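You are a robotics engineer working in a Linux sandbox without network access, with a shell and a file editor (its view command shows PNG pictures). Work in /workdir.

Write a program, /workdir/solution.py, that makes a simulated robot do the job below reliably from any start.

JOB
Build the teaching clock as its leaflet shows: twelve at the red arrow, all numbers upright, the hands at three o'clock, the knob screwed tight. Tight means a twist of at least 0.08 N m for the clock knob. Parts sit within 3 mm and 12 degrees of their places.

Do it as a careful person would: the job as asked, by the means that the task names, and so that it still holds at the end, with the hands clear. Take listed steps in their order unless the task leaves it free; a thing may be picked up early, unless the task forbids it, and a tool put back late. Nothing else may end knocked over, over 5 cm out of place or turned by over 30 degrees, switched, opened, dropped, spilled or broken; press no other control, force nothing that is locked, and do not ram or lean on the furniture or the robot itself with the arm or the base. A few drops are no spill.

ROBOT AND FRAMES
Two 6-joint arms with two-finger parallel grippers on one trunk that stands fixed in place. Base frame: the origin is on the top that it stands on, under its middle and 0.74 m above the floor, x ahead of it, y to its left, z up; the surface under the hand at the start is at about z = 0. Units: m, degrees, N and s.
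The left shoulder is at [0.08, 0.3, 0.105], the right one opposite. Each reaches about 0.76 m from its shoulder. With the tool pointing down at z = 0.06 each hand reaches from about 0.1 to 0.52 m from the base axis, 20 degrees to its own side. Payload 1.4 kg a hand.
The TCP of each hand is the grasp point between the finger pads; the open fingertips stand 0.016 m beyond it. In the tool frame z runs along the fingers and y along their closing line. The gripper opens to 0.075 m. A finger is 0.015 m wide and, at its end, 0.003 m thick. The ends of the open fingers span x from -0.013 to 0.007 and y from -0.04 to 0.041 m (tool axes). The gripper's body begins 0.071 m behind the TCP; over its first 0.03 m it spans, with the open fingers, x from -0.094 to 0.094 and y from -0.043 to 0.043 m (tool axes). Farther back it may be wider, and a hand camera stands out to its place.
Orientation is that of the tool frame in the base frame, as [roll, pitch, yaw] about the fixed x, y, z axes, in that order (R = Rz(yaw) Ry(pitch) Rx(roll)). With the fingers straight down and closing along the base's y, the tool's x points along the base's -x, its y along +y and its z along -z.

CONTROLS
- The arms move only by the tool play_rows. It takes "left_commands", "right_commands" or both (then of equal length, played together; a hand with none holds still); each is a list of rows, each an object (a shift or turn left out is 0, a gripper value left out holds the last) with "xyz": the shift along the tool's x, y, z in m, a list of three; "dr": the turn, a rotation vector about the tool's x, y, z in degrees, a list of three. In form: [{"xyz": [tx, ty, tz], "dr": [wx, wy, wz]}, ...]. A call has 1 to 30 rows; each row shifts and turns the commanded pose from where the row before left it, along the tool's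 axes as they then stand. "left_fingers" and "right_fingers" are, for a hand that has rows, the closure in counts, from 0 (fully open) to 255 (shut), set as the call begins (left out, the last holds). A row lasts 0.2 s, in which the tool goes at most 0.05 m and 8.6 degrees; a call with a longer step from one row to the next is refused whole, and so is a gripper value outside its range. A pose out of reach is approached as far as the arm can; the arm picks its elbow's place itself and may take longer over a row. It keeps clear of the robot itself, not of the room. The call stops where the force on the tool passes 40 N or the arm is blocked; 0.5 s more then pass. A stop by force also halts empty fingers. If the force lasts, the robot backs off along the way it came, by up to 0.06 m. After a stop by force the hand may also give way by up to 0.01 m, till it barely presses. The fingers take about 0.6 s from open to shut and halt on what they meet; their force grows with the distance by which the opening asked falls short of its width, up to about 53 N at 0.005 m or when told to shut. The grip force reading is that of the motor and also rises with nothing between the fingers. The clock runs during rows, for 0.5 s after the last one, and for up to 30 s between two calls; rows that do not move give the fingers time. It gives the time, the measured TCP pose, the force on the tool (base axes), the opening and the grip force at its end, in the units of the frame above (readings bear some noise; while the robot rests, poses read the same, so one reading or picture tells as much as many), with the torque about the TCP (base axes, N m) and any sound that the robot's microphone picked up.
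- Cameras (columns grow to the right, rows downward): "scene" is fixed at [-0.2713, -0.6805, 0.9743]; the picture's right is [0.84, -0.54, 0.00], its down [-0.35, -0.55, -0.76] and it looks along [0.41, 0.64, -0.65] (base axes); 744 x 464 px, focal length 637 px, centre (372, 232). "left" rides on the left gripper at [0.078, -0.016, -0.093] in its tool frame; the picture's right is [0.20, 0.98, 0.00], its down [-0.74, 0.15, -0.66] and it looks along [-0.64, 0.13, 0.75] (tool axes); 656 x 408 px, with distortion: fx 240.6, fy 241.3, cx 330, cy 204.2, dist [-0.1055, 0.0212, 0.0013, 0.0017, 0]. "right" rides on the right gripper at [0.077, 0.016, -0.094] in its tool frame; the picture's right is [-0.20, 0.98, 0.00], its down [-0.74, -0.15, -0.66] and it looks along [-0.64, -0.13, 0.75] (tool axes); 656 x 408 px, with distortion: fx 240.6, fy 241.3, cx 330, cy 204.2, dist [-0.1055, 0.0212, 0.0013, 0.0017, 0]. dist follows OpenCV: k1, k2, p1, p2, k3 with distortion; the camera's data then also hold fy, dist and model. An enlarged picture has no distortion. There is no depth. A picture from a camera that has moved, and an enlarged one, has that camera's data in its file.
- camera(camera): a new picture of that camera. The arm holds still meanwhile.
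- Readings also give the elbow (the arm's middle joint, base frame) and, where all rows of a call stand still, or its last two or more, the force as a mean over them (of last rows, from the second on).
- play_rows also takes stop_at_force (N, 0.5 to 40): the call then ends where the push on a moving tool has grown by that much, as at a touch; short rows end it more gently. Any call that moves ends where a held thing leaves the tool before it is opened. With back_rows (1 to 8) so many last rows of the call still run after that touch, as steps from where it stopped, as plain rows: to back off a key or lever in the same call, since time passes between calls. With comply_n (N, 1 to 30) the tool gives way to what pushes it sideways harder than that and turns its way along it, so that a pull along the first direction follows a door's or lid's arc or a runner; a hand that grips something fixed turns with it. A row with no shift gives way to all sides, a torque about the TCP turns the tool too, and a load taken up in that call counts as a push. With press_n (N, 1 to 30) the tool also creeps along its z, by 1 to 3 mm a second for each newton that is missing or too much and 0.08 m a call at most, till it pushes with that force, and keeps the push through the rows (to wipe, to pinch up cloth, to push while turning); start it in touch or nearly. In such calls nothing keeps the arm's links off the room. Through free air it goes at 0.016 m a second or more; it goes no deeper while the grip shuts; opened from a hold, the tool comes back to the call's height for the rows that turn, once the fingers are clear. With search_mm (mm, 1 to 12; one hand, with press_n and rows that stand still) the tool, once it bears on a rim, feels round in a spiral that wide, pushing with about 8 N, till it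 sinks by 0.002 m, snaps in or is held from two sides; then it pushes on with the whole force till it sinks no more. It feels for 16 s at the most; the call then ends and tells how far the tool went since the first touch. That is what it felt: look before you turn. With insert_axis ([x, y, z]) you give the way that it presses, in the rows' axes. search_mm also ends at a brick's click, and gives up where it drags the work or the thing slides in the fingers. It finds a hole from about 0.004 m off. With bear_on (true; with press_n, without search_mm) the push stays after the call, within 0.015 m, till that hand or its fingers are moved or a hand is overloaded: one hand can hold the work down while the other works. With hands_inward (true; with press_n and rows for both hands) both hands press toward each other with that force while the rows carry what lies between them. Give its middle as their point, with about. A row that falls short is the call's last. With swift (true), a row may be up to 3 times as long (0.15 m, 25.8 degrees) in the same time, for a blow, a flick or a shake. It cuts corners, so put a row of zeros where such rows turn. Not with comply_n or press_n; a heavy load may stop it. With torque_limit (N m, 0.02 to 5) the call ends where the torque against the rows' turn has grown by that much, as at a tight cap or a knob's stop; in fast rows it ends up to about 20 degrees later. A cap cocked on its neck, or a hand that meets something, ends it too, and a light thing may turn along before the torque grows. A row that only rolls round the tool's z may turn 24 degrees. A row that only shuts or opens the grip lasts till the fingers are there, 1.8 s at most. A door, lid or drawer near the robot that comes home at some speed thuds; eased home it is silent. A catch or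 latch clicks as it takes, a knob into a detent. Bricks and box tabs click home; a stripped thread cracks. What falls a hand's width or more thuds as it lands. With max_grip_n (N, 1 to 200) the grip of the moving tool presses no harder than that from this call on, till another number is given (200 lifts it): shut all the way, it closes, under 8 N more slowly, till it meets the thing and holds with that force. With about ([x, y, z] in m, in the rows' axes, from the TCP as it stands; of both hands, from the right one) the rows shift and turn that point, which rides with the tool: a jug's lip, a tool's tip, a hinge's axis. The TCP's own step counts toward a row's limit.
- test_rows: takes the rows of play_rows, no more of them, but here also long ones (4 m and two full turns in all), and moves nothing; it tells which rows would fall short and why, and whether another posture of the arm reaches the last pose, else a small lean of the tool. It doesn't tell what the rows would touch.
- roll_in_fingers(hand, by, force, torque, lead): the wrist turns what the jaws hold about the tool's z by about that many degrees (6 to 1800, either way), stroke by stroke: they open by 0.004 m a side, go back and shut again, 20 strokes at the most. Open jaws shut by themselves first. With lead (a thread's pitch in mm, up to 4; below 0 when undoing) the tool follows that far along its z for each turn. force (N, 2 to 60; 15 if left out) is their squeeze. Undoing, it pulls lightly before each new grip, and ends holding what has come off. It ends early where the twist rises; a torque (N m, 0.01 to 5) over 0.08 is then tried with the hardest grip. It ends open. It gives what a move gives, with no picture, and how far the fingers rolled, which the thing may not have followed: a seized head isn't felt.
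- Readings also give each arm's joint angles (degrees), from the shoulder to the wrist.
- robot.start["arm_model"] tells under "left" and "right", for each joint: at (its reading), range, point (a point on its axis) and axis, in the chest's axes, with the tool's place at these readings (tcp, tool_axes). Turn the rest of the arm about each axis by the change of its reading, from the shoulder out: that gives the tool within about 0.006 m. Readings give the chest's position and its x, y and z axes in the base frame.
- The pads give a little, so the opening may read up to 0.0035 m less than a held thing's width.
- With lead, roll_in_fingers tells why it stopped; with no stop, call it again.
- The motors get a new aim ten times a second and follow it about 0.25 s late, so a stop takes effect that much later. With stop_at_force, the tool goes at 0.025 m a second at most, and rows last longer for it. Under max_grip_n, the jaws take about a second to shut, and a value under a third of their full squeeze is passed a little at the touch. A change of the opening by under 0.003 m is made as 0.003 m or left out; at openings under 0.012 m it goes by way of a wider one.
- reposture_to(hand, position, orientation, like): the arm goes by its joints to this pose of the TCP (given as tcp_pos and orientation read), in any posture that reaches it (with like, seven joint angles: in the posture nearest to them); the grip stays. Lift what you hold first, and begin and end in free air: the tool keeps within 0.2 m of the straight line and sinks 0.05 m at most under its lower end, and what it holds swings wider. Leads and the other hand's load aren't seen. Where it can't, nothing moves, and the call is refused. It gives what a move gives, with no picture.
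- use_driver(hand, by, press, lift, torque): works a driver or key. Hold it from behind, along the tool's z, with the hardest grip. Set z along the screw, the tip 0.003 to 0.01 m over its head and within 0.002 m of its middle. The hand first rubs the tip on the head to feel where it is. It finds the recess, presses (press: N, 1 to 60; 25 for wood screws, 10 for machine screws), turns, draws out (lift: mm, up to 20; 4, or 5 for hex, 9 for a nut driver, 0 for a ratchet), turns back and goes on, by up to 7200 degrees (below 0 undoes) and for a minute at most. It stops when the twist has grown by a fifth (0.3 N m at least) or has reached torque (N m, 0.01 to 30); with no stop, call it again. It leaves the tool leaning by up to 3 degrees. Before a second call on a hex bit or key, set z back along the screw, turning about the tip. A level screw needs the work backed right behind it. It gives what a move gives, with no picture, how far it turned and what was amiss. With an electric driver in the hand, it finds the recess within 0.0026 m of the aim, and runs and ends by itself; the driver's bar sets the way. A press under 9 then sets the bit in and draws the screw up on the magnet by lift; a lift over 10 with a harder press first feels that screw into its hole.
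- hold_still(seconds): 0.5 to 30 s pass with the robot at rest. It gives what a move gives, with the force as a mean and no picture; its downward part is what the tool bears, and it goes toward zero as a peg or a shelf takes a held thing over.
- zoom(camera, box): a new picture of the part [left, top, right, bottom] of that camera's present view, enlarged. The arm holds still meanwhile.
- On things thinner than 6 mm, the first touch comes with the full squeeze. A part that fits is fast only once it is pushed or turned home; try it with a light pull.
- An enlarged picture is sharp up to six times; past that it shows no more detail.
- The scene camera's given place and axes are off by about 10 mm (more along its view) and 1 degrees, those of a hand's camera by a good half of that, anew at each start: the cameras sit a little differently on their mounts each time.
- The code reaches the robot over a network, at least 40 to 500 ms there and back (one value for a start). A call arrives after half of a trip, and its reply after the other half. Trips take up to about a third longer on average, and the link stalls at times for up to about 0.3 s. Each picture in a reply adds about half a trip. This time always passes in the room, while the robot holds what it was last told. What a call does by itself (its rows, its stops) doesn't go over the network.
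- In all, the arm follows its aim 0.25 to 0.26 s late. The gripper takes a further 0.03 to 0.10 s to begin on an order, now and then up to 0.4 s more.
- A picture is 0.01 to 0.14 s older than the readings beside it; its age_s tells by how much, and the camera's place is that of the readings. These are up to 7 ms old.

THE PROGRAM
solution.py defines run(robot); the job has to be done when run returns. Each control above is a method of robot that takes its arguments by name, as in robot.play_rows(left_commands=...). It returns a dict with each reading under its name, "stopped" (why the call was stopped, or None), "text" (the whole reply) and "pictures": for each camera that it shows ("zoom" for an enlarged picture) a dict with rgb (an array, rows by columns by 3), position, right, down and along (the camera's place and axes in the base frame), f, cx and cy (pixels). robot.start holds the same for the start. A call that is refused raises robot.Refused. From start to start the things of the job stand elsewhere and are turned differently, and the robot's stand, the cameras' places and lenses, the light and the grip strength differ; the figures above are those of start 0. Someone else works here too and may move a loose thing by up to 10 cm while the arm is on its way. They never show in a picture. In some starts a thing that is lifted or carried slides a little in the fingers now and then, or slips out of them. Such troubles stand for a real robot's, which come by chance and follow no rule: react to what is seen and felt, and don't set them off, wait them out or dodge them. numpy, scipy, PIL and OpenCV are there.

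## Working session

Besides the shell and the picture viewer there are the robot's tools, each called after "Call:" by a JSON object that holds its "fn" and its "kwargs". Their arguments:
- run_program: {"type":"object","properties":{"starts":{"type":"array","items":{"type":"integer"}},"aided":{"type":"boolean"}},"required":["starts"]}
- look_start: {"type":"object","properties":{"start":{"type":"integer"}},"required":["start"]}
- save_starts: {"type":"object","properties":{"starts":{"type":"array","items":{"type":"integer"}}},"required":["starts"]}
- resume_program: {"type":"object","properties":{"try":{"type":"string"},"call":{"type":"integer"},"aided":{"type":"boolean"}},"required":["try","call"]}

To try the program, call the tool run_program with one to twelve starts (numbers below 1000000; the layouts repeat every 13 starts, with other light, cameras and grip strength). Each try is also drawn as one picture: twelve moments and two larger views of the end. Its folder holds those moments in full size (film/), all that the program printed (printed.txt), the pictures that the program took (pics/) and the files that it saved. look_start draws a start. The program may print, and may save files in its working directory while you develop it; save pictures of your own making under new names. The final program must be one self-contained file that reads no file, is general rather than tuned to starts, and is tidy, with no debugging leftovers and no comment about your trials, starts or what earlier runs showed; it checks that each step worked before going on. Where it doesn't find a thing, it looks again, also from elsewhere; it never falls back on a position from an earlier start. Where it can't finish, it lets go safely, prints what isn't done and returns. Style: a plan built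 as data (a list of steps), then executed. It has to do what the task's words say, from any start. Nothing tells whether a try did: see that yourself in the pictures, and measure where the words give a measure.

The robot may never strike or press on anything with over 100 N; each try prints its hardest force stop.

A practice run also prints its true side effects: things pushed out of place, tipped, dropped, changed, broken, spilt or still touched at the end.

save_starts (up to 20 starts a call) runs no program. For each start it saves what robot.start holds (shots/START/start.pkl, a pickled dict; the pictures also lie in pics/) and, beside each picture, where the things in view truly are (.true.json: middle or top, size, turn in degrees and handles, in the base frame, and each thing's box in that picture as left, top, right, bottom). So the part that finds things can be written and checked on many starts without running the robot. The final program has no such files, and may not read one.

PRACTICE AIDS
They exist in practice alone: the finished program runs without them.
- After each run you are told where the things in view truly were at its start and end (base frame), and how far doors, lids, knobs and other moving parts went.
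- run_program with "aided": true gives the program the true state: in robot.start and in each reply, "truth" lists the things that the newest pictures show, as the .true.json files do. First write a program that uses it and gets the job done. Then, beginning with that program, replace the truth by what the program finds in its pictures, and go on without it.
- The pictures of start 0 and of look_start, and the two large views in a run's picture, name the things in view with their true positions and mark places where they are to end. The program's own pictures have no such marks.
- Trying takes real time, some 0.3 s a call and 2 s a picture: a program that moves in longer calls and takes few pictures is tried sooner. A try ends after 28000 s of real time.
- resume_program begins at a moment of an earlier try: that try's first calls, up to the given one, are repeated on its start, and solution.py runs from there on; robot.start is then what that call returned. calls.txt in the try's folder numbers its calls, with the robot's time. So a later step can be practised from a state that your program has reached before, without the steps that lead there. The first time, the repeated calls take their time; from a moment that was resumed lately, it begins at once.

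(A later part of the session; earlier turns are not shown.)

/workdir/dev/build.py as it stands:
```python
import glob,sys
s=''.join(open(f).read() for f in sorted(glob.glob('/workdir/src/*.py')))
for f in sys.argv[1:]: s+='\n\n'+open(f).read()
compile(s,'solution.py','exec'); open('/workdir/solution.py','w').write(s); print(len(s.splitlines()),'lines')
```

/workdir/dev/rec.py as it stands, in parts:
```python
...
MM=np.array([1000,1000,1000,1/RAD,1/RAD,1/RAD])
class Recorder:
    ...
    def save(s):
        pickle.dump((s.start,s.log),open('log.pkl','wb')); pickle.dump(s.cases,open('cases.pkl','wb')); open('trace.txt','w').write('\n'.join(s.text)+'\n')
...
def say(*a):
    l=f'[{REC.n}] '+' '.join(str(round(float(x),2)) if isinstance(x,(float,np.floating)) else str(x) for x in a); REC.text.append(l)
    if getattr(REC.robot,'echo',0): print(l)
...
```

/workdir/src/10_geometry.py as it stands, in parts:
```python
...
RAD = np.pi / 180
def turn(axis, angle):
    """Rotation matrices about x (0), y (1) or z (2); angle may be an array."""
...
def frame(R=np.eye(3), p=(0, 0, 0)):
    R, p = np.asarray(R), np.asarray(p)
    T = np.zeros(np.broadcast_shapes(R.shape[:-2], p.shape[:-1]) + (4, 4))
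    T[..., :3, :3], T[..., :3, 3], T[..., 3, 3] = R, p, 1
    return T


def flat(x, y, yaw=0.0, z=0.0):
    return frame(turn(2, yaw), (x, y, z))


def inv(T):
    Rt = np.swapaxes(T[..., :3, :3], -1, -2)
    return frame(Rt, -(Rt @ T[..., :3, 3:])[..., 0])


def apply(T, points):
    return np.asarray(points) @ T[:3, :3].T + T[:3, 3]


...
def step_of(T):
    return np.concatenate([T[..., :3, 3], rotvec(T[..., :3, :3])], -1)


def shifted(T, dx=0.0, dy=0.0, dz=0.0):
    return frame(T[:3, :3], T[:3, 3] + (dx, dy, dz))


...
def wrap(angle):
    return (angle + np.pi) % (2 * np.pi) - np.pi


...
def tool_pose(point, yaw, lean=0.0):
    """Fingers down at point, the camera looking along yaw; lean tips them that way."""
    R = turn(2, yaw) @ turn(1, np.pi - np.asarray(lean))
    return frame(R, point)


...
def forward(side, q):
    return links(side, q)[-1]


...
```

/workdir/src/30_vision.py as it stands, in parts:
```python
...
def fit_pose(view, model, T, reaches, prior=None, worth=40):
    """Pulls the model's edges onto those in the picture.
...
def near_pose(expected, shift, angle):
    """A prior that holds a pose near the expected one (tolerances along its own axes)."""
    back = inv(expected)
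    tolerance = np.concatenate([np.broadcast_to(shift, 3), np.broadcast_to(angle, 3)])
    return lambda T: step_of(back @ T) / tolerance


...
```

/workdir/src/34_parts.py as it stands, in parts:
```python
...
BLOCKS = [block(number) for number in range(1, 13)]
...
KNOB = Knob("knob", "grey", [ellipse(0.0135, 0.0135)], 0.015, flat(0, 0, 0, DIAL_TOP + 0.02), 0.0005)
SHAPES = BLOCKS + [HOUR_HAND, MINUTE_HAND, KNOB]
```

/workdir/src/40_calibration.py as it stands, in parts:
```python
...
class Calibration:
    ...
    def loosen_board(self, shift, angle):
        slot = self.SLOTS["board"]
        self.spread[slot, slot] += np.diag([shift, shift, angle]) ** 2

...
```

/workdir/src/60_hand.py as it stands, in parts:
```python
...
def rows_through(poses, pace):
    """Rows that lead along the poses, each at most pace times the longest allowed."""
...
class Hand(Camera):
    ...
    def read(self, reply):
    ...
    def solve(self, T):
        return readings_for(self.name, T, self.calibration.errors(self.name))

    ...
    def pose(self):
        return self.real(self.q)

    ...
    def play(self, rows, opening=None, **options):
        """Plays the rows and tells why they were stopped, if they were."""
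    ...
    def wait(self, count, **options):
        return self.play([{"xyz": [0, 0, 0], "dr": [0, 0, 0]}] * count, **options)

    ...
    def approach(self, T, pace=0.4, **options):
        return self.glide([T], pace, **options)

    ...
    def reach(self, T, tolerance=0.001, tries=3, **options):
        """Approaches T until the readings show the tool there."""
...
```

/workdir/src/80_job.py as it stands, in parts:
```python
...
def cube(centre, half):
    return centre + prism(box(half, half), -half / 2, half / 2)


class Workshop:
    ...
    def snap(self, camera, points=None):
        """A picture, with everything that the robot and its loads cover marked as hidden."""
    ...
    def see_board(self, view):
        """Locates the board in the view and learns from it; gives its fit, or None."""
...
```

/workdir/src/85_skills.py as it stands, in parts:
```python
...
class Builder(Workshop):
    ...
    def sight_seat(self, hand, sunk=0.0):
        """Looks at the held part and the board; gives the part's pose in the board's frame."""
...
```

```bash
cd /workdir; cat > dev/resume.py <<'E'
def restore(robot,path):
    global REC
    st=pickle.load(open(path,'rb')); now=robot.start
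    REC=Recorder(robot); REC.start=st['start']
    w=Builder(REC); w.calibration.mean=st['mean']; w.calibration.spread=st['spread']; w.board_known=True; w.caution=0
    for h,g,m,a,b in zip(w.hands,st['grips'],st['mounts'],st['aims'],st['bal']):
        h.read(now); h.grip=g; h.mount=m; h.aim=a; h.balance=b; h.fingers_known=True
    return w,st
E
cat > dev/exp2.py <<'E'
def run(robot):
    w,st=restore(robot,'/workdir/runs/011_start11/state.pkl')
    try:
        h=w.hands[st['side']=='right']; h.load=KNOB,st['held']; w.seated=[s for s in SHAPES[:-1] if s not in (BLOCKS[5],BLOCKS[9])]
        goal=st['goal']
        def look():
            v=w.snap(h,cube(apply(w.board,(0,0,0.04)),0.06)); b=w.see_board(v)
            say('TRUTH',[(k.name,REC.truth[k]) for k in SHAPES[-3:] if k in REC.truth])
            say('tool',step_of(inv(w.board)@h.pose@frame(turn(1,np.pi)))*MM,h.opening,h.force)
        look()
        for dz in (-0.004,-0.006,-0.008):
            h.approach(shifted(goal,dz=dz),0.06); w.sight_seat(h); look()
        for k in range(4):
            r=REC.roll_in_fingers(hand=h.name,by=360,force=15,torque=0.12,lead=1.0); h.read(r); h.aim=h.reading
            say(r['text']); look()
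    except Exception:
        say(traceback.format_exc()); print(REC.text[-1])
    REC.save()
E
python dev/build.py dev/rec.py dev/resume.py dev/exp2.py
```

```text
1977 lines
```

Call:
{"fn": "resume_program", "kwargs": {"try": "011_start11", "call": 275, "aided": true}}

```text
start 11: the program ran to its end; ended at 588 s after 18 calls; force stops 0; side effects: ck minute is still touched; ck knob is still touched; picture: runs/012_start11/film.png
truly, at the start (base frame, m): clock board middle [0.302, 0.157, 0.025], turned -97.0 degrees; number one block middle [0.166, -0.042, 0.013], turned 64.0 degrees; number two block middle [0.41, 0.548, 0.013], turned 119.0 degrees; number three block middle [0.33, -0.093, 0.013], turned 15.0 degrees; number four block middle [0.361, 0.496, 0.013], turned -86.0 degrees; number five block middle [0.251, -0.094, 0.013], turned -77.0 degrees; number six block middle [0.494, -0.185, 0.013], turned -11.0 degrees; number seven block middle [0.492, 0.434, 0.013], turned 153.0 degrees; number eight block middle [0.112, -0.125, 0.013], turned -81.0 degrees; number nine block middle [0.508, 0.326, 0.013], turned 66.0 degrees; number ten block middle [0.528, -0.08, 0.013], turned -126.0 degrees; number eleven block middle [0.38, 0.359, 0.013], turned 71.0 degrees; number twelve block middle [0.084, 0.546, 0.013], turned -156.0 degrees; hour hand middle [0.159, 0.53, 0.005], turned -178.0 degrees; minute hand middle [0.217, -0.173, 0.005], turned -109.0 degrees; clock knob middle [0.258, 0.455, 0.008], turned -87.0 degrees
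truly, at the end (base frame, m): clock board middle [0.302, 0.155, 0.025], turned -97.0 degrees; number one block middle [0.376, 0.098, 0.022], turned -97.0 degrees; number two block middle [0.338, 0.068, 0.022], turned -97.0 degrees; number three block middle [0.289, 0.062, 0.022], turned -97.0 degrees; number four block middle [0.244, 0.08, 0.022], turned -98.0 degrees; number five block middle [0.214, 0.119, 0.022], turned -97.0 degrees; number six block middle [0.494, -0.185, 0.013], turned -11.0 degrees; number seven block middle [0.226, 0.213, 0.022], turned -97.0 degrees; number eight block middle [0.264, 0.243, 0.022], turned -97.0 degrees; number nine block middle [0.314, 0.25, 0.022], turned -98.0 degrees; number ten block middle [0.528, -0.08, 0.013], turned -126.0 degrees; number eleven block middle [0.389, 0.192, 0.022], turned -98.0 degrees; number twelve block middle [0.396, 0.143, 0.022], turned -97.0 degrees; hour hand middle [0.299, 0.139, 0.024], turned 173.0 degrees; minute hand middle [0.328, 0.152, 0.032], turned -97.0 degrees; clock knob middle [0.302, 0.155, 0.05], turned -35.0 degrees
 119.8]
right_ft_force: [-0.2, 0.4, -0.9]
right_mean force: [-0.01, 0.18, 0.09]
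right_wrist_torque: [-0.02, 0.01, -0.03]
right_grip_width: 0.0349
right_grasp_force: 0.0
right_joint angles: [-59.3, -12.2, 0.0, 105.1, 75.0, 90.6, 0.9]
right_elbow: [0.0419, -0.2689, 0.363]
chest position: [-0.0002, 0.0, 0.1052]
chest axes: [[1.0, 0.0, 0.0], [0.0, 1.0, 0.0], [0.0, 0.0, 1.0]]
fingers rolled: 65.0
strokes: 3
[16] see_board left sup 0.92 247 surprise 2.17 board [296.3 161.9 -96.7]
[16] TRUTH [('hour hand', {'name': 'hour hand', 'centre': [0.299, 0.14, 0.024], 'size': [0.026, 0.057, 0.01], 'yaw': 173.0, 'tilt': 0, 'foot_top_z': [0.019, 0.029]}), ('minute hand', {'name': 'minute hand', 'centre': [0.328, 0.152, 0.032], 'size': [0.026, 0.078, 0.01], 'yaw': -97.0, 'tilt': 8, 'foot_top_z': [0.022, 0.042]}), ('knob', {'name': 'clock knob', 'centre': [0.301, 0.156, 0.051], 'size': [0.027, 0.027, 0.015], 'yaw': -5.0, 'tilt': 0, 'foot_top_z': [0.043, 0.058]})]
[16] tool [  2.6  -1.1  58.1   0.6   2.4 -12.8] 0.07 [ 1.7 -1.3  0.6]
[17] STOPPED the arm has no room for the strokes
[17] clock: 588.0
left_tcp_pos: [0.2877, 0.1426, 0.0608]
left_orientation: [179.1, -2.6, 18.8]
left_ft_force: [-1.1, 2.5, -0.5]
left_wrist_torque: [-0.14, -0.04, 0.03]
left_grip_width: 0.0246
left_grasp_force: 10.1
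left_joint angles: [43.9, -3.9, 0.0, 123.6, 58.3, 91.9, -117.3]
left_elbow: [0.062, 0.2981, 0.368]
right_tcp_pos: [0.1708, -0.489, 0.1662]
right_orientation: [-179.6, 12.0, 119.8]
right_ft_force: [0.1, 0.7, -0.3]
right_wrist_torque: [-0.01, -0.02, -0.01]
right_grip_width: 0.0349
right_grasp_force: 0.1
right_joint angles: [-59.3, -12.2, 0.0, 105.1, 75.0, 90.6, 0.9]
right_elbow: [0.0419, -0.2689, 0.363]
chest position: [-0.0002, 0.0, 0.1052]
chest axes: [[1.0, 0.0, 0.0], [0.0, 1.0, 0.0], [0.0, 0.0, 1.0]]
fingers rolled: 33.0
strokes: 4
stopped: the arm has no room for the strokes
[18] see_board left sup 0.95 248 surprise 6.41 board [296.2 161.8 -96.7]
[18] TRUTH [('hour hand', {'name': 'hour hand', 'centre': [0.299, 0.139, 0.024], 'size': [0.026, 0.057, 0.01], 'yaw': 173.0, 'tilt': 0, 'foot_top_z': [0.019, 0.029]}), ('minute hand', {'name': 'minute hand', 'centre': [0.328, 0.152, 0.032], 'size': [0.026, 0.078, 0.01], 'yaw': -97.0, 'tilt': 8, 'foot_top_z': [0.022, 0.042]}), ('knob', {'name': 'clock knob', 'centre': [0.302, 0.155, 0.05], 'size': [0.027, 0.027, 0.015], 'yaw': -35.0, 'tilt': 0, 'foot_top_z': [0.043, 0.058]})]
[18] tool [  5.6  -7.9  55.9  -1.    3.4 -65.1] 0.02 [-1.1  2.5 -0.5]
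```

```bash
cd /workdir; grep -v -E '^(left_|right_|chest)' runs/012_start11/trace.txt | sed -E "s/'size': \[[^]]*\], //g; s/'name': '[a-z ]*', //g" | cut -c1-420; grep 'left_joint' runs/012_start11/trace.txt; cat runs/012_start11/calls.txt | tail -20
```

```text
[1] see_board left sup 0.94 280 surprise 0.54 board [296.5 162.2 -96.6]
[1] TRUTH [('hour hand', {'centre': [0.299, 0.141, 0.024], 'yaw': 173.0, 'tilt': 0, 'foot_top_z': [0.019, 0.029]}), ('minute hand', {'centre': [0.328, 0.153, 0.032], 'yaw': -97.0, 'tilt': 8, 'foot_top_z': [0.022, 0.043]}), ('knob', {'centre': [0.301, 0.157, 0.064], 'yaw': -156.0, 'tilt': 0, 'foot_top_z': [0.056, 0.072]})]
[1] tool [ 0.3  0.1 76.  -0.4 -0.2 61.2] 0.03 [ 0.3 -0.4  1.1]
[2] glide left miss [-0.1  0.6  0.5] [-0.3  0.2  0.2] F [0.6 0.4 1.3]
[3] see_load sup 0.69 held [  0.    0.1  21.1   0.    0.  121.2] open 26.0
[3] see_board left sup 0.96 285 surprise 0.21 board [296.5 162.2 -96.6]
[3] sight_seat [ -0.   -0.5  12.4   0.   -0.5 -59.9] F [0.6 0.4 1.3]
[4] see_board left sup 0.93 276 surprise 0.23 board [296.5 162.2 -96.6]
[4] TRUTH [('hour hand', {'centre': [0.299, 0.141, 0.024], 'yaw': 173.0, 'tilt': 0, 'foot_top_z': [0.019, 0.029]}), ('minute hand', {'centre': [0.328, 0.153, 0.032], 'yaw': -97.0, 'tilt': 8, 'foot_top_z': [0.022, 0.043]}), ('knob', {'centre': [0.301, 0.157, 0.06], 'yaw': -156.0, 'tilt': 0, 'foot_top_z': [0.052, 0.067]})]
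[4] tool [-0.2 -0.4 72.  -0.4 -0.2 61.2] 0.03 [0.6 0.4 1.3]
[5] glide left miss [-0.6  0.6  1.2] [0.1 0.  0.1] F [0.3 1.5 0.5]
[6] see_load sup 0.69 held [ -0.    0.1  21.    0.1  -0.1 121.2] open 26.0
[6] see_board left sup 0.94 283 surprise 1.97 board [296.5 162.1 -96.6]
[6] sight_seat [ -0.8  -0.5  10.9  -0.1  -0.2 -59.8] F [0.3 1.5 0.5]
[7] see_board left sup 0.93 278 surprise 1.69 board [296.4 162.1 -96.7]
[7] TRUTH [('hour hand', {'centre': [0.299, 0.141, 0.024], 'yaw': 173.0, 'tilt': 0, 'foot_top_z': [0.019, 0.029]}), ('minute hand', {'centre': [0.328, 0.153, 0.032], 'yaw': -97.0, 'tilt': 8, 'foot_top_z': [0.022, 0.043]}), ('knob', {'centre': [0.301, 0.158, 0.058], 'yaw': -156.0, 'tilt': 0, 'foot_top_z': [0.051, 0.066]})]
[7] tool [-0.1 -0.7 70.4 -0.1  0.1 61.2] 0.03 [0.3 1.5 0.5]
[8] glide left miss [-0.5  0.2  0.2] [-0.   0.1 -0. ] F [ 0.8 -0.1  0.2]
[9] see_load sup 0.67 held [ -0.    0.   21.    0.1  -0.2 121.2] open 26.0
[9] see_board left sup 0.95 276 surprise 1.4 board [296.4 162.  -96.7]
[9] sight_seat [ -0.3  -0.2   8.   -0.2  -0.3 -59.9] F [ 0.8 -0.1  0.2]
[10] see_board left sup 0.95 273 surprise 1.02 board [296.4 162.  -96.7]
[10] TRUTH [('hour hand', {'centre': [0.299, 0.141, 0.024], 'yaw': 173.0, 'tilt': 0, 'foot_top_z': [0.019, 0.029]}), ('minute hand', {'centre': [0.328, 0.153, 0.032], 'yaw': -97.0, 'tilt': 8, 'foot_top_z': [0.022, 0.043]}), ('knob', {'centre': [0.301, 0.157, 0.055], 'yaw': -156.0, 'tilt': 0, 'foot_top_z': [0.048, 0.063]})]
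[10] tool [ 0.1 -0.4 67.6 -0.2  0.1 61.2] 0.03 [ 0.8 -0.1  0.2]
[11] TEXT fingers rolled: 103.0 / strokes: 5
[11] clock: 427.1
fingers rolled: 103.0
strokes: 5
[12] see_board left sup 0.93 278 surprise 1.92 board [296.4 162.  -96.7]
[12] TRUTH [('hour hand', {'centre': [0.3, 0.141, 0.024], 'yaw': 173.0, 'tilt': 0, 'foot_top_z': [0.019, 0.029]}), ('minute hand', {'centre': [0.328, 0.153, 0.032], 'yaw': -97.0, 'tilt': 8, 'foot_top_z': [0.022, 0.043]}), ('knob', {'centre': [0.302, 0.157, 0.051], 'yaw': 100.0, 'tilt': 0, 'foot_top_z': [0.043, 0.058]})]
[12] tool [  4.   -1.9  59.9   0.2   2.1 -63.4] 0.07 [ 1.6 -1.8  0.1]
[13] TEXT fingers rolled: 52.0 / strokes: 2
[13] clock: 491.5
fingers rolled: 52.0
strokes: 2
[14] see_board left sup 0.93 270 surprise 2.15 board [296.4 161.9 -96.7]
[14] TRUTH [('hour hand', {'centre': [0.299, 0.14, 0.024], 'yaw': 173.0, 'tilt': 0, 'foot_top_z': [0.019, 0.029]}), ('minute hand', {'centre': [0.328, 0.153, 0.032], 'yaw': -97.0, 'tilt': 8, 'foot_top_z': [0.022, 0.042]}), ('knob', {'centre': [0.302, 0.156, 0.051], 'yaw': 56.0, 'tilt': 0, 'foot_top_z': [0.043, 0.058]})]
[14] tool [  2.6   1.3  57.1   0.2   2.2 -62.9] 0.07 [1.  0.5 0.3]
[15] TEXT fingers rolled: 65.0 / strokes: 3
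[15] clock: 556.7
fingers rolled: 65.0
strokes: 3
[16] see_board left sup 0.92 247 surprise 2.17 board [296.3 161.9 -96.7]
[16] TRUTH [('hour hand', {'centre': [0.299, 0.14, 0.024], 'yaw': 173.0, 'tilt': 0, 'foot_top_z': [0.019, 0.029]}), ('minute hand', {'centre': [0.328, 0.152, 0.032], 'yaw': -97.0, 'tilt': 8, 'foot_top_z': [0.022, 0.042]}), ('knob', {'centre': [0.301, 0.156, 0.051], 'yaw': -5.0, 'tilt': 0, 'foot_top_z': [0.043, 0.058]})]
[16] tool [  2.6  -1.1  58.1   0.6   2.4 -12.8] 0.07 [ 1.7 -1.3  0.6]
[17] STOPPED the arm has no room for the strokes
[17] clock: 588.0
fingers rolled: 33.0
strokes: 4
stopped: the arm has no room for the strokes
[18] see_board left sup 0.95 248 surprise 6.41 board [296.2 161.8 -96.7]
[18] TRUTH [('hour hand', {'centre': [0.299, 0.139, 0.024], 'yaw': 173.0, 'tilt': 0, 'foot_top_z': [0.019, 0.029]}), ('minute hand', {'centre': [0.328, 0.152, 0.032], 'yaw': -97.0, 'tilt': 8, 'foot_top_z': [0.022, 0.042]}), ('knob', {'centre': [0.302, 0.155, 0.05], 'yaw': -35.0, 'tilt': 0, 'foot_top_z': [0.043, 0.058]})]
[18] tool [  5.6  -7.9  55.9  -1.    3.4 -65.1] 0.02 [-1.1  2.5 -0.5]
left_joint angles: [42.1, -3.9, 0.0, 122.7, 58.3, 90.8, -117.4]
left_joint angles: [41.6, -3.3, 0.0, 122.7, 57.5, 90.9, -117.4]
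left_joint angles: [42.5, 5.1, 0.0, 114.0, 58.2, 91.1, -66.4]
left_joint angles: [43.9, -3.9, 0.0, 123.6, 58.3, 91.9, -117.3]
274 359.6 s play_rows
275 359.6 s zoom
276 359.8 s zoom
277 360.9 s play_rows
278 360.9 s zoom
279 361.2 s zoom
280 362.1 s play_rows
281 362.1 s zoom
282 362.6 s zoom
283 363.4 s play_rows
284 363.5 s zoom
285 363.8 s zoom
286 427.1 s roll_in_fingers
287 427.2 s zoom
288 491.5 s roll_in_fingers
289 491.6 s zoom
290 556.7 s roll_in_fingers
291 556.8 s zoom
292 588.0 s roll_in_fingers
293 588.1 s zoom
```

View /workdir/runs/012_start11/film.png

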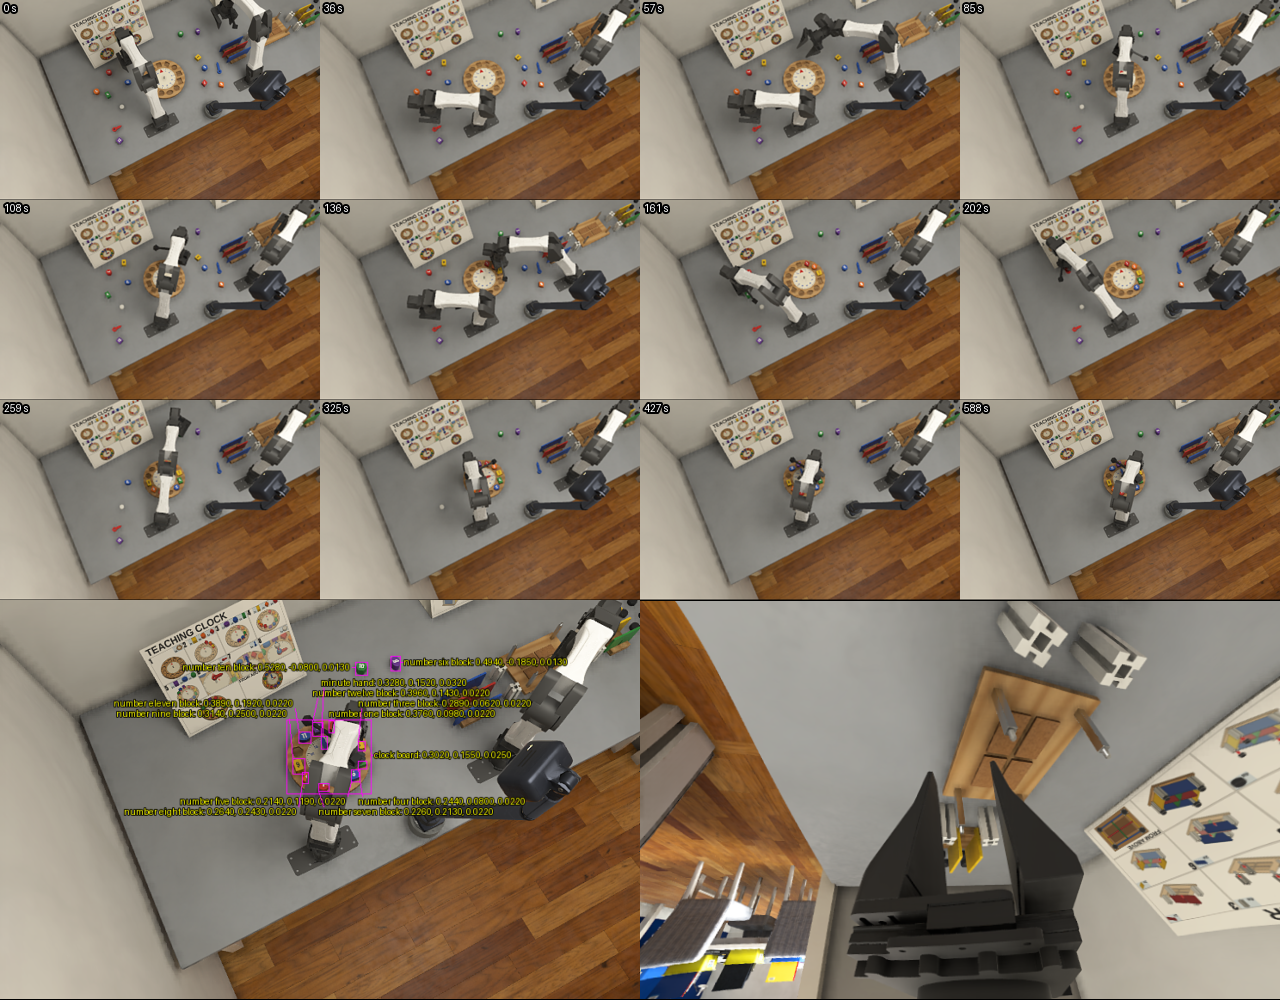

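```bash
cd /workdir; cat > dev/exp2.py <<'E'
def run(robot):
    w,st=restore(robot,'/workdir/runs/011_start11/state.pkl')
    try:
        h=w.hands[st['side']=='right']; h.load=KNOB,st['held']; w.seated=[s for s in SHAPES[:-1] if s not in (BLOCKS[5],BLOCKS[9])]
        goal=st['goal']
        def tr():
            say('TRUTH',[(REC.truth[k]['yaw'],REC.truth[k].get('tilt'),REC.truth[k].get('foot_top_z'),REC.truth[k]['centre'][:2]) for k in ['board']+SHAPES[-3:] if k in REC.truth])
        def look():
            v=w.snap(h,cube(apply(w.board,(0,0,0.04)),0.06)); w.calibration.loosen_board(0.002,RAD); b=w.see_board(v); tr()
            T=b.pose@KNOB.seat@flat(0,0,0,z-KNOB.seat[2,3])
            fit=fit_pose(v,KNOB.model,T,[0.002,0.001,0.0007],near_pose(T,np.array([.001,.001,.004]),0.5*RAD),12)
            say('tool',step_of(inv(w.board)@h.pose@frame(turn(1,np.pi)))*MM,h.opening,'knob',fit and fit.support,fit and (inv(b.pose)@fit.pose)[:3,3]*1000)
            return fit and (inv(b.pose)@fit.pose)[2,3]
        z=0.054; look()
        for dz in (-0.008,-0.011,-0.013):
            h.approach(shifted(goal,dz=dz),0.06); z=w.sight_seat(h)[2,3]; look()
        def pose(yaw,z): return tool_pose(apply(w.board,(0,0,z+0.0205)),yaw)
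        def sweep(a,b,za,zb,pace,**k):
            n=int(abs(b-a)/(3*RAD))+2
            q=h.solve(np.array([pose(y,zz) for y,zz in zip(np.linspace(a,b,n),np.linspace(za,zb,n))]))
            P=np.concatenate([h.aim[None],forward(h.name,q)]); return h.play(rows_through(P,pace),**k)
        def yaw_now(): return np.arctan2(-h.pose[1,0],-h.pose[0,0])
        mid=yaw_now(); say('q',h.q/RAD)
        a=mid
        for k in range(14):
            stop=sweep(a,mid-80*RAD,z,z-0.0004,0.7,torque_limit=0.1)
            say('STROKE',k,stop,'turned',wrap(a-yaw_now())/RAD,'torque',h.reply[h.name+'_wrist_torque'],h.force,h.q/RAD); look()
            h.wait(3,opening=0.036)
            z=look() or z
            now=mid+wrap(yaw_now()-mid); a=mid+80*RAD
            sweep(now,a,z+0.001,z,1.0); z=look() or z
            h.reach(pose(a,z),pace=0.2)
            h.wait(6,opening=0.0,max_grip_n=15)
            say('grip',h.opening,h.reply[h.name+'_grasp_force'])
    except Exception:
        say(traceback.format_exc()); print(REC.text[-1])
    REC.save()
E
python dev/build.py dev/rec.py dev/resume.py dev/exp2.py
```

```text
1996 lines
```

Call:
{"fn": "resume_program", "kwargs": {"try": "011_start11", "call": 275, "aided": true}}

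```text
start 11: the program ran to its end; ended at 548 s after 133 calls; force stops 0; side effects: ck knob is still touched; picture: runs/013_start11/film.png
truly, at the start (base frame, m): clock board middle [0.302, 0.157, 0.025], turned -97.0 degrees; number one block middle [0.166, -0.042, 0.013], turned 64.0 degrees; number two block middle [0.41, 0.548, 0.013], turned 119.0 degrees; number three block middle [0.33, -0.093, 0.013], turned 15.0 degrees; number four block middle [0.361, 0.496, 0.013], turned -86.0 degrees; number five block middle [0.251, -0.094, 0.013], turned -77.0 degrees; number six block middle [0.494, -0.185, 0.013], turned -11.0 degrees; number seven block middle [0.492, 0.434, 0.013], turned 153.0 degrees; number eight block middle [0.112, -0.125, 0.013], turned -81.0 degrees; number nine block middle [0.508, 0.326, 0.013], turned 66.0 degrees; number ten block middle [0.528, -0.08, 0.013], turned -126.0 degrees; number eleven block middle [0.38, 0.359, 0.013], turned 71.0 degrees; number twelve block middle [0.084, 0.546, 0.013], turned -156.0 degrees; hour hand middle [0.159, 0.53, 0.005], turned -178.0 degrees; minute hand middle [0.217, -0.173, 0.005], turned -109.0 degrees; clock knob middle [0.258, 0.455, 0.008], turned -87.0 degrees
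truly, at the end (base frame, m): clock board middle [0.302, 0.157, 0.025], turned -97.0 degrees; number one block middle [0.377, 0.099, 0.022], turned -98.0 degrees; number two block middle [0.338, 0.069, 0.022], turned -96.0 degrees; number three block middle [0.289, 0.063, 0.022], turned -97.0 degrees; number four block middle [0.244, 0.081, 0.022], turned -98.0 degrees; number five block middle [0.214, 0.12, 0.022], turned -97.0 degrees; number six block middle [0.494, -0.185, 0.013], turned -11.0 degrees; number seven block middle [0.226, 0.214, 0.022], turned -97.0 degrees; number eight block middle [0.264, 0.245, 0.022], turned -97.0 degrees; number nine block middle [0.314, 0.251, 0.022], turned -97.0 degrees; number ten block middle [0.528, -0.08, 0.013], turned -126.0 degrees; number eleven block middle [0.389, 0.193, 0.022], turned -98.0 degrees; number twelve block middle [0.396, 0.144, 0.022], turned -97.0 degrees; hour hand middle [0.3, 0.141, 0.024], turned 173.0 degrees; minute hand middle [0.328, 0.15, 0.033], turned -104.0 degrees; clock knob middle [0.302, 0.157, 0.048], turned -156.0 degrees
-156.0, 0, [0.04, 0.055], [0.302, 0.157])]
[117] tool [ -0.4   0.4  59.5   0.3  -0.1 135. ] 0.03 knob 0.55 [-1.1  0.4 37.7]
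[119] see_board left sup 0.93 289 surprise 0.1 board [296.5 162.3 -96.5]
[119] TRUTH [(-97.0, 0, [0.0, 0.049], [0.302, 0.157]), (173.0, 0, [0.019, 0.029], [0.3, 0.141]), (-104.0, 3, [0.026, 0.04], [0.328, 0.15]), (-156.0, 0, [0.04, 0.055], [0.302, 0.157])]
[119] tool [  0.4   0.1  59.4  -0.2  -0.1 135.2] 0.04 knob 0.67 [-0.   0.3 39.3]
[121] see_board left sup 0.95 298 surprise 0.07 board [296.7 162.6 -96.5]
[121] TRUTH [(-97.0, 0, [0.0, 0.049], [0.302, 0.157]), (173.0, 0, [0.019, 0.029], [0.3, 0.141]), (-104.0, 3, [0.026, 0.04], [0.328, 0.15]), (-156.0, 0, [0.04, 0.055], [0.302, 0.157])]
[121] tool [  0.5  -0.5  58.8  -0.3   0.2 140.9] 0.04 knob 0.63 [-0.1  0.3 39.2]
[122] glide left miss [-1.1 -0.1 -0. ] [-0.2 -0.1  0.2] F [ 2.3 -1.5  0.4]
[123] glide left miss [-1.1 -0.3 -0.1] [-0.2 -0.1  0.2] F [ 0.3 -0.8 -0.4]
[124] glide left miss [-1.1 -0.3 -0.1] [-0.2 -0.1  0.2] F [ 1.  -0.5  0.1]
[125] grip 0.03 12.2
[126] STOPPED stopped in row 3 (left hand): the torque grew by the amount asked; the commanded pose is now the measured one
[126] STROKE 13 stopped in row 3 (left hand): the torque grew by the amount asked; the commanded pose is now the measured one turned 6.53 torque [0.09, 0.01, -0.07] [2.2 0.1 0.8] [ 23.1   5.8 112.7  58.4  89.7  61.8]
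[127] see_board left sup 0.93 280 surprise 0.53 board [296.1 161.7 -96.7]
[127] TRUTH [(-97.0, 0, [0.0, 0.049], [0.302, 0.157]), (173.0, 0, [0.019, 0.029], [0.3, 0.141]), (-104.0, 3, [0.026, 0.04], [0.328, 0.15]), (-156.0, 0, [0.04, 0.055], [0.302, 0.157])]
[127] tool [ -0.7   0.7  60.    0.1   0.  134.7] 0.03 knob 0.63 [-1.   0.1 38.1]
[129] see_board left sup 0.94 288 surprise 0.17 board [296.1 161.7 -96.7]
[129] TRUTH [(-97.0, 0, [0.0, 0.049], [0.302, 0.157]), (173.0, 0, [0.019, 0.029], [0.3, 0.141]), (-104.0, 3, [0.026, 0.04], [0.328, 0.15]), (-156.0, 0, [0.04, 0.055], [0.302, 0.157])]
[129] tool [ -0.6   0.7  60.    0.1   0.  134.7] 0.04 knob 0.65 [-0.2  0.  39.3]
[131] see_board left sup 0.95 298 surprise 0.3 board [296.7 162.4 -96.5]
[131] TRUTH [(-97.0, 0, [0.0, 0.049], [0.302, 0.157]), (173.0, 0, [0.019, 0.029], [0.3, 0.141]), (-104.0, 3, [0.026, 0.04], [0.328, 0.15]), (-156.0, 0, [0.04, 0.055], [0.302, 0.157])]
[131] tool [  1.3  -1.   59.2  -0.4   0.3 140.8] 0.04 knob 0.67 [-0.1  0.3 39.2]
[132] glide left miss [-0.  -0.2 -0.1] [-0.1  0.3 -0.1] F [-0.5  0.6 -0.7]
[133] grip 0.03 12.2
```

```bash
cd /workdir; grep -v -E 'see_board|see_load' runs/013_start11/trace.txt | cut -c1-230 | awk '/TRUTH/{t=$0; next} /tool/{n++; if(n<5||n%3==0){print t; print}; next} {print}'
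```

```text
[1] TRUTH [(-97.0, 0, [0.0, 0.049], [0.302, 0.157]), (173.0, 0, [0.019, 0.029], [0.299, 0.141]), (-97.0, 8, [0.022, 0.043], [0.328, 0.153]), (-156.0, 0, [0.056, 0.072], [0.301, 0.157])]
[1] tool [ 0.2 -0.1 76.1 -0.4 -0.2 61.2] 0.03 knob 0.69 [ 0.2 -0.1 54.9]
[2] glide left miss [-0.5  0.4  1.1] [-0.3  0.2  0.1] F [-0.1  0.1  1.8]
[3] sight_seat [ -0.1  -0.5   9.    0.   -0.5 -60. ] F [-0.1  0.1  1.8]
[4] TRUTH [(-97.0, 0, [0.0, 0.049], [0.302, 0.157]), (173.0, 0, [0.019, 0.029], [0.299, 0.141]), (-97.0, 8, [0.022, 0.043], [0.328, 0.153]), (-156.0, 0, [0.048, 0.063], [0.301, 0.157])]
[4] tool [-0.2 -0.6 68.1 -0.4 -0.2 61.2] 0.03 knob 0.7 [-0.1 -0.5 47. ]
[5] glide left miss [-0.1  0.5  0.9] [-0.   0.1  0.1] F [ 0.2 -0.3  0.8]
[6] sight_seat [ -0.2  -0.1   5.6  -0.1  -0.3 -59.8] F [ 0.2 -0.3  0.8]
[7] TRUTH [(-97.0, 0, [0.0, 0.049], [0.302, 0.157]), (173.0, 0, [0.019, 0.029], [0.299, 0.141]), (-97.0, 8, [0.022, 0.042], [0.328, 0.153]), (-156.0, 0, [0.045, 0.06], [0.301, 0.157])]
[7] tool [ 0.1  0.2 64.5 -0.1 -0.  61.3] 0.03 knob 0.7 [ 0.1  0.2 43.6]
[8] glide left miss [ 0.1 -0.2  0.8] [-0.1  0.   0.1] F [ 1.2 -0.1  3. ]
[9] sight_seat [  0.2   0.4   3.6   0.1  -0.4 -59.8] F [ 1.2 -0.1  3. ]
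[10] TRUTH [(-97.0, 0, [0.0, 0.049], [0.302, 0.157]), (173.0, 0, [0.019, 0.029], [0.299, 0.141]), (-97.0, 8, [0.022, 0.043], [0.328, 0.153]), (-156.0, 0, [0.043, 0.058], [0.302, 0.157])]
[10] tool [ 0.2  0.4 63.2 -0.1 -0.1 61.3] 0.03 knob 0.69 [ 0.1  0.3 42.2]
[10] q [ 32.2  11.  105.8  59.9  89.1  -2.6]
[11] STROKE 0 None turned 79.93 torque [0.08, 0.04, 0.06] [ 1.8 -3.1  4. ] [ 40.8   3.1 114.7  59.   88.8 -73.9]
[14] TRUTH [(-97.0, 0, [0.0, 0.049], [0.302, 0.157]), (173.0, 0, [0.019, 0.029], [0.299, 0.141]), (-97.0, 8, [0.022, 0.043], [0.328, 0.153]), (124.0, 0, [0.043, 0.058], [0.302, 0.157])]
[14] tool [  0.2  -0.6  62.2  -0.1   0.1 -18.8] 0.04 knob 0.73 [ 0.   0.1 42.3]
[17] glide left miss [-0.4 -0.4 -0.5] [ 0.2  0.  -0.3] F [ 2.1 -0.8  0.8]
[18] grip 0.03 12.5
[20] STROKE 1 None turned 159.52 torque [0.12, 0.1, 0.07] [ 3.5 -2.3  2.3] [ 40.9   3.1 115.   58.5  88.9 -73.4]
[23] TRUTH [(-97.0, 0, [0.0, 0.049], [0.302, 0.157]), (173.0, 0, [0.019, 0.029], [0.299, 0.141]), (-97.0, 8, [0.022, 0.043], [0.328, 0.153]), (-37.0, 0, [0.043, 0.058], [0.302, 0.157])]
[23] tool [ -0.1   0.5  61.1   0.1   0.1 -18.5] 0.04 knob 0.75 [ 0.3  0.2 41.5]
[26] glide left miss [ 0.  -0.1  0.1] [-0.1  0.  -0.1] F [ 0.8 -1.3  0.2]
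[27] grip 0.03 12.0
[29] STROKE 2 None turned 159.44 torque [-0.07, -0.01, 0.07] [ 2.1 -0.2  0.8] [ 41.1   3.3 115.   58.5  89.2 -73.2]
[32] TRUTH [(-97.0, 0, [0.0, 0.049], [0.302, 0.157]), (173.0, 0, [0.019, 0.029], [0.299, 0.141]), (-99.0, 7, [0.022, 0.042], [0.328, 0.153]), (168.0, 0, [0.042, 0.057], [0.302, 0.157])]
[32] tool [ -0.3   0.2  60.5   0.1   0.3 -18.3] 0.04 knob 0.72 [ 0.5  0.2 40.9]
[35] glide left miss [-0.6 -0.  -0.5] [0.1 0.  0.2] F [-0.6 -0.1 -0.7]
[36] grip 0.03 13.5
[38] STROKE 3 None turned 159.64 torque [-0.05, -0.03, 0.02] [ 2.7 -1.6  1.4] [ 41.    3.4 115.   58.5  89.1 -73.4]
[41] TRUTH [(-97.0, 0, [0.0, 0.049], [0.302, 0.157]), (173.0, 0, [0.019, 0.029], [0.299, 0.141]), (-100.0, 6, [0.023, 0.042], [0.328, 0.153]), (10.0, 0, [0.042, 0.057], [0.302, 0.157])]
[41] tool [  0.    0.1  60.4   0.    0.3 -18.5] 0.04 knob 0.75 [ 0.1  0.2 41.2]
[44] glide left miss [-0.2  0.1 -0.2] [-0.1  0.  -0.1] F [-1.8  0.7 -1.7]
[45] grip 0.03 10.8
[47] STROKE 4 None turned 159.72 torque [0.03, -0.08, 0.06] [-3.5  2.2 -1.2] [ 40.6   3.3 115.   58.5  88.6 -73.9]
[50] TRUTH [(-97.0, 0, [0.0, 0.049], [0.302, 0.157]), (173.0, 0, [0.019, 0.029], [0.299, 0.141]), (-100.0, 5, [0.024, 0.041], [0.328, 0.152]), (-150.0, 0, [0.041, 0.056], [0.302, 0.157])]
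[50] tool [  0.4   0.1  60.3   0.2  -0.1 -18.6] 0.04 knob 0.77 [-0.1  0.2 40.8]
[53] glide left miss [-0.3 -0.1  0.5] [-0.  -0.1 -0.1] F [ 1.5 -1.9  1.5]
[54] grip 0.03 13.1
[56] STROKE 5 None turned 159.13 torque [-0.09, -0.1, 0.03] [ 2.1 -2.1  0.7] [ 41.    3.6 115.   58.3  89.  -73. ]
[59] TRUTH [(-97.0, 0, [0.0, 0.049], [0.302, 0.157]), (173.0, 0, [0.019, 0.029], [0.299, 0.141]), (-102.0, 4, [0.025, 0.041], [0.328, 0.152]), (51.0, 0, [0.041, 0.056], [0.302, 0.157])]
[59] tool [  0.1   0.   59.    0.2   0.1 -18.5] 0.04 knob 0.73 [ 0.2  0.2 39.8]
[62] glide left miss [ 0.  -0.4  0. ] [-0.2 -0.  -0.3] F [ 0.   0.  -0.6]
[63] grip 0.03 13.4
[65] STROKE 6 None turned 159.42 torque [0.02, -0.08, 0.06] [-1.4  0.9  0.3] [ 40.9   3.4 115.2  58.2  88.8 -73.3]
[68] TRUTH [(-97.0, 0, [0.0, 0.049], [0.302, 0.157]), (173.0, 0, [0.019, 0.029], [0.299, 0.141]), (-104.0, 3, [0.026, 0.04], [0.328, 0.15]), (-107.0, 0, [0.04, 0.055], [0.302, 0.157])]
[68] tool [  0.3   0.   59.4   0.1   0.1 -18.4] 0.04 knob 0.69 [-0.   0.2 39.9]
[71] glide left miss [-0.4 -0.5  0.5] [ 0.1 -0.1 -0.1] F [-0.8  0.3 -1.2]
[72] grip 0.03 11.4
[73] STOPPED stopped in row 9 (left hand): the torque grew by the amount asked; the commanded pose is now the measured one
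[73] STROKE 7 stopped in row 9 (left hand): the torque grew by the amount asked; the commanded pose is now the measured one turned 41.64 torque [0.06, 0.07, -0.08] [ 1.2 -1.   1.6] [ 26.8   9.7 108.2  58.8  89.3  30.4]
[76] TRUTH [(-97.0, 0, [0.0, 0.049], [0.302, 0.157]), (173.0, 0, [0.019, 0.029], [0.299, 0.141]), (-105.0, 3, [0.026, 0.04], [0.328, 0.15]), (-147.0, 0, [0.04, 0.055], [0.302, 0.157])]
[76] tool [-0.1  0.1 60.  -0.1 -0.1 99.6] 0.04 knob 0.69 [-0.2  0.2 39.2]
[79] glide left miss [-0.6  0.4 -0.6] [0.1 0.2 0.4] F [ 0.8 -1.  -0.2]
[80] grip 0.03 13.5
[81] STOPPED stopped in row 3 (left hand): the torque grew by the amount asked; the commanded pose is now the measured one
[81] STROKE 8 stopped in row 3 (left hand): the torque grew by the amount asked; the commanded pose is now the measured one turned 3.51 torque [0.04, -0.02, -0.06] [ 2.2 -0.7  1.7] [ 23.1   5.4 113.4  58.3  89.5  64.7]
[84] TRUTH [(-97.0, 0, [0.0, 0.049], [0.302, 0.157]), (173.0, 0, [0.019, 0.029], [0.299, 0.141]), (-105.0, 3, [0.026, 0.04], [0.328, 0.15]), (-154.0, 0, [0.04, 0.055], [0.302, 0.157])]
[84] tool [  0.8  -0.5  59.1  -0.2   0.2 137.7] 0.04 knob 0.65 [-0.5  0.2 38.6]
[87] glide left miss [-0.5  0.3  0.3] [-0.   0.1  0.4] F [-1.5  1.1  0. ]
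[88] grip 0.03 10.8
[89] STOPPED stopped in row 3 (left hand): the torque grew by the amount asked; the commanded pose is now the measured one
[89] STROKE 9 stopped in row 3 (left hand): the torque grew by the amount asked; the commanded pose is now the measured one turned 5.23 torque [0.1, 0.07, -0.06] [ 1.9 -1.1  1.8] [ 23.    5.5 113.1  58.2  89.6  63. ]
[92] TRUTH [(-97.0, 0, [0.0, 0.049], [0.302, 0.157]), (173.0, 0, [0.019, 0.029], [0.299, 0.141]), (-105.0, 3, [0.026, 0.04], [0.328, 0.15]), (-156.0, 0, [0.04, 0.055], [0.302, 0.157])]
[92] tool [ -0.6   0.7  59.6   0.1  -0.1 136.2] 0.04 knob 0.67 [-0.1  0.3 38.9]
[95] glide left miss [-0.4 -0.4 -0.6] [0.1 0.2 0.2] F [0.9 0.2 0.1]
[96] grip 0.03 12.7
[97] STOPPED stopped in row 3 (left hand): the torque grew by the amount asked; the commanded pose is now the measured one
[97] STROKE 10 stopped in row 3 (left hand): the torque grew by the amount asked; the commanded pose is now the measured one turned 6.03 torque [0.03, 0.02, -0.08] [ 3.4 -1.   0.3] [ 23.2   5.6 113.   58.2  89.7  62.4]
[100] TRUTH [(-97.0, 0, [0.0, 0.049], [0.302, 0.157]), (173.0, 0, [0.019, 0.029], [0.299, 0.141]), (-105.0, 3, [0.026, 0.04], [0.328, 0.15]), (-156.0, 0, [0.04, 0.055], [0.302, 0.157])]
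[100] tool [ -0.    0.   59.4   0.1  -0.1 135.2] 0.04 knob 0.71 [-0.3  0.5 38.6]
[103] glide left miss [-1.4 -0.2 -0.2] [-0.   0.2 -0.2] F [ 0.8 -0.7  0.5]
[104] glide left miss [-1.   0.1 -0.2] [-0.   0.2 -0.1] F [-2.   0.7 -2. ]
[105] glide left miss [-0.7  0.1 -0.2] [-0.   0.2 -0.1] F [-0.9 -0.1 -0.6]
[106] grip 0.03 11.6
[107] STOPPED stopped in row 3 (left hand): the torque grew by the amount asked; the commanded pose is now the measured one
[107] STROKE 11 stopped in row 3 (left hand): the torque grew by the amount asked; the commanded pose is now the measured one turned 6.23 torque [0.08, 0.02, -0.06] [-1.7 -0.3  0.1] [ 23.    5.7 113.1  58.   89.6  61.9]
[110] TRUTH [(-97.0, 0, [0.0, 0.049], [0.302, 0.157]), (173.0, 0, [0.019, 0.029], [0.299, 0.141]), (-104.0, 3, [0.026, 0.04], [0.328, 0.15]), (-156.0, 0, [0.04, 0.055], [0.302, 0.157])]
[110] tool [ -0.3   0.3  59.   -0.   -0.1 134.8] 0.04 knob 0.7 [-0.6  0.2 38.6]
[113] glide left miss [-0.1 -1.3 -0.6] [-0.2  0.1 -0.1] F [ 2.8 -1.   0.2]
[114] glide left miss [ 0.4 -0.3 -0.7] [-0.2  0.1 -0. ] F [ 2.  -1.3 -0.2]
[115] grip 0.03 12.0
[116] STOPPED stopped in row 3 (left hand): the torque grew by the amount asked; the commanded pose is now the measured one
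[116] STROKE 12 stopped in row 3 (left hand): the torque grew by the amount asked; the commanded pose is now the measured one turned 6.24 torque [0.02, 0.02, -0.09] [ 3.2 -1.2  1.9] [ 23.3   5.6 112.9  58.2  89.9  62.3]
[119] TRUTH [(-97.0, 0, [0.0, 0.049], [0.302, 0.157]), (173.0, 0, [0.019, 0.029], [0.3, 0.141]), (-104.0, 3, [0.026, 0.04], [0.328, 0.15]), (-156.0, 0, [0.04, 0.055], [0.302, 0.157])]
[119] tool [  0.4   0.1  59.4  -0.2  -0.1 135.2] 0.04 knob 0.67 [-0.   0.3 39.3]
[122] glide left miss [-1.1 -0.1 -0. ] [-0.2 -0.1  0.2] F [ 2.3 -1.5  0.4]
[123] glide left miss [-1.1 -0.3 -0.1] [-0.2 -0.1  0.2] F [ 0.3 -0.8 -0.4]
[124] glide left miss [-1.1 -0.3 -0.1] [-0.2 -0.1  0.2] F [ 1.  -0.5  0.1]
[125] grip 0.03 12.2
[126] STOPPED stopped in row 3 (left hand): the torque grew by the amount asked; the commanded pose is now the measured one
[126] STROKE 13 stopped in row 3 (left hand): the torque grew by the amount asked; the commanded pose is now the measured one turned 6.53 torque [0.09, 0.01, -0.07] [2.2 0.1 0.8] [ 23.1   5.8 112.7  58.4  89.7  61.8]
[129] TRUTH [(-97.0, 0, [0.0, 0.049], [0.302, 0.157]), (173.0, 0, [0.019, 0.029], [0.3, 0.141]), (-104.0, 3, [0.026, 0.04], [0.328, 0.15]), (-156.0, 0, [0.04, 0.055], [0.302, 0.157])]
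[129] tool [ -0.6   0.7  60.    0.1   0.  134.7] 0.04 knob 0.65 [-0.2  0.  39.3]
[132] glide left miss [-0.  -0.2 -0.1] [-0.1  0.3 -0.1] F [-0.5  0.6 -0.7]
[133] grip 0.03 12.2
```

```bash
cd /workdir; cat > dev/exp2.py <<'E'
def run(robot):
    w,st=restore(robot,'/workdir/runs/011_start11/state.pkl')
    try:
        h=w.hands[st['side']=='right']; h.aim=h.reading; w.seated=[s for s in SHAPES[:-1] if s not in (BLOCKS[5],BLOCKS[9])]
        def look():
            v=w.snap(h,cube(apply(w.board,(0,0,0.04)),0.06)); w.calibration.loosen_board(0.002,RAD); b=w.see_board(v)
            say('TRUTH',[(REC.truth[k]['yaw']) for k in ['board']+SHAPES[-3:] if k in REC.truth])
        z=0.0392
        def pose(yaw,z): return tool_pose(apply(w.board,(0,0,z+0.0205)),yaw)
        def sweep(a,b,za,zb,pace,**k):
            n=int(abs(b-a)/(3*RAD))+2
            q=h.solve(np.array([pose(y,zz) for y,zz in zip(np.linspace(a,b,n),np.linspace(za,zb,n))]))
            P=np.concatenate([h.aim[None],forward(h.name,q)]); return h.play(rows_through(P,pace),**k)
        def yaw_now(): return np.arctan2(-h.pose[1,0],-h.pose[0,0])
        look()
        for lim,g in ((0.1,15),(0.15,15),(0.2,15),(0.25,15),(0.3,25),(0.4,25),(0.6,40),(1.0,40)):
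            h.wait(6,opening=0.0,max_grip_n=g)
            a=yaw_now(); stop=sweep(a,a-20*RAD,z,z,0.15,torque_limit=lim)
            say('STROKE',lim,g,stop and stop[:20],'turned',wrap(a-yaw_now())/RAD,'torque',h.reply[h.name+'_wrist_torque'],h.reply.get('sound')); look()
            h.wait(3,opening=0.036); look()
    except Exception:
        say(traceback.format_exc()); print(REC.text[-1])
    REC.save()
E
python dev/build.py dev/rec.py dev/resume.py dev/exp2.py; tail -1 runs/013_start11/calls.txt
```

```text
1982 lines
408 547.6 s play_rows
```

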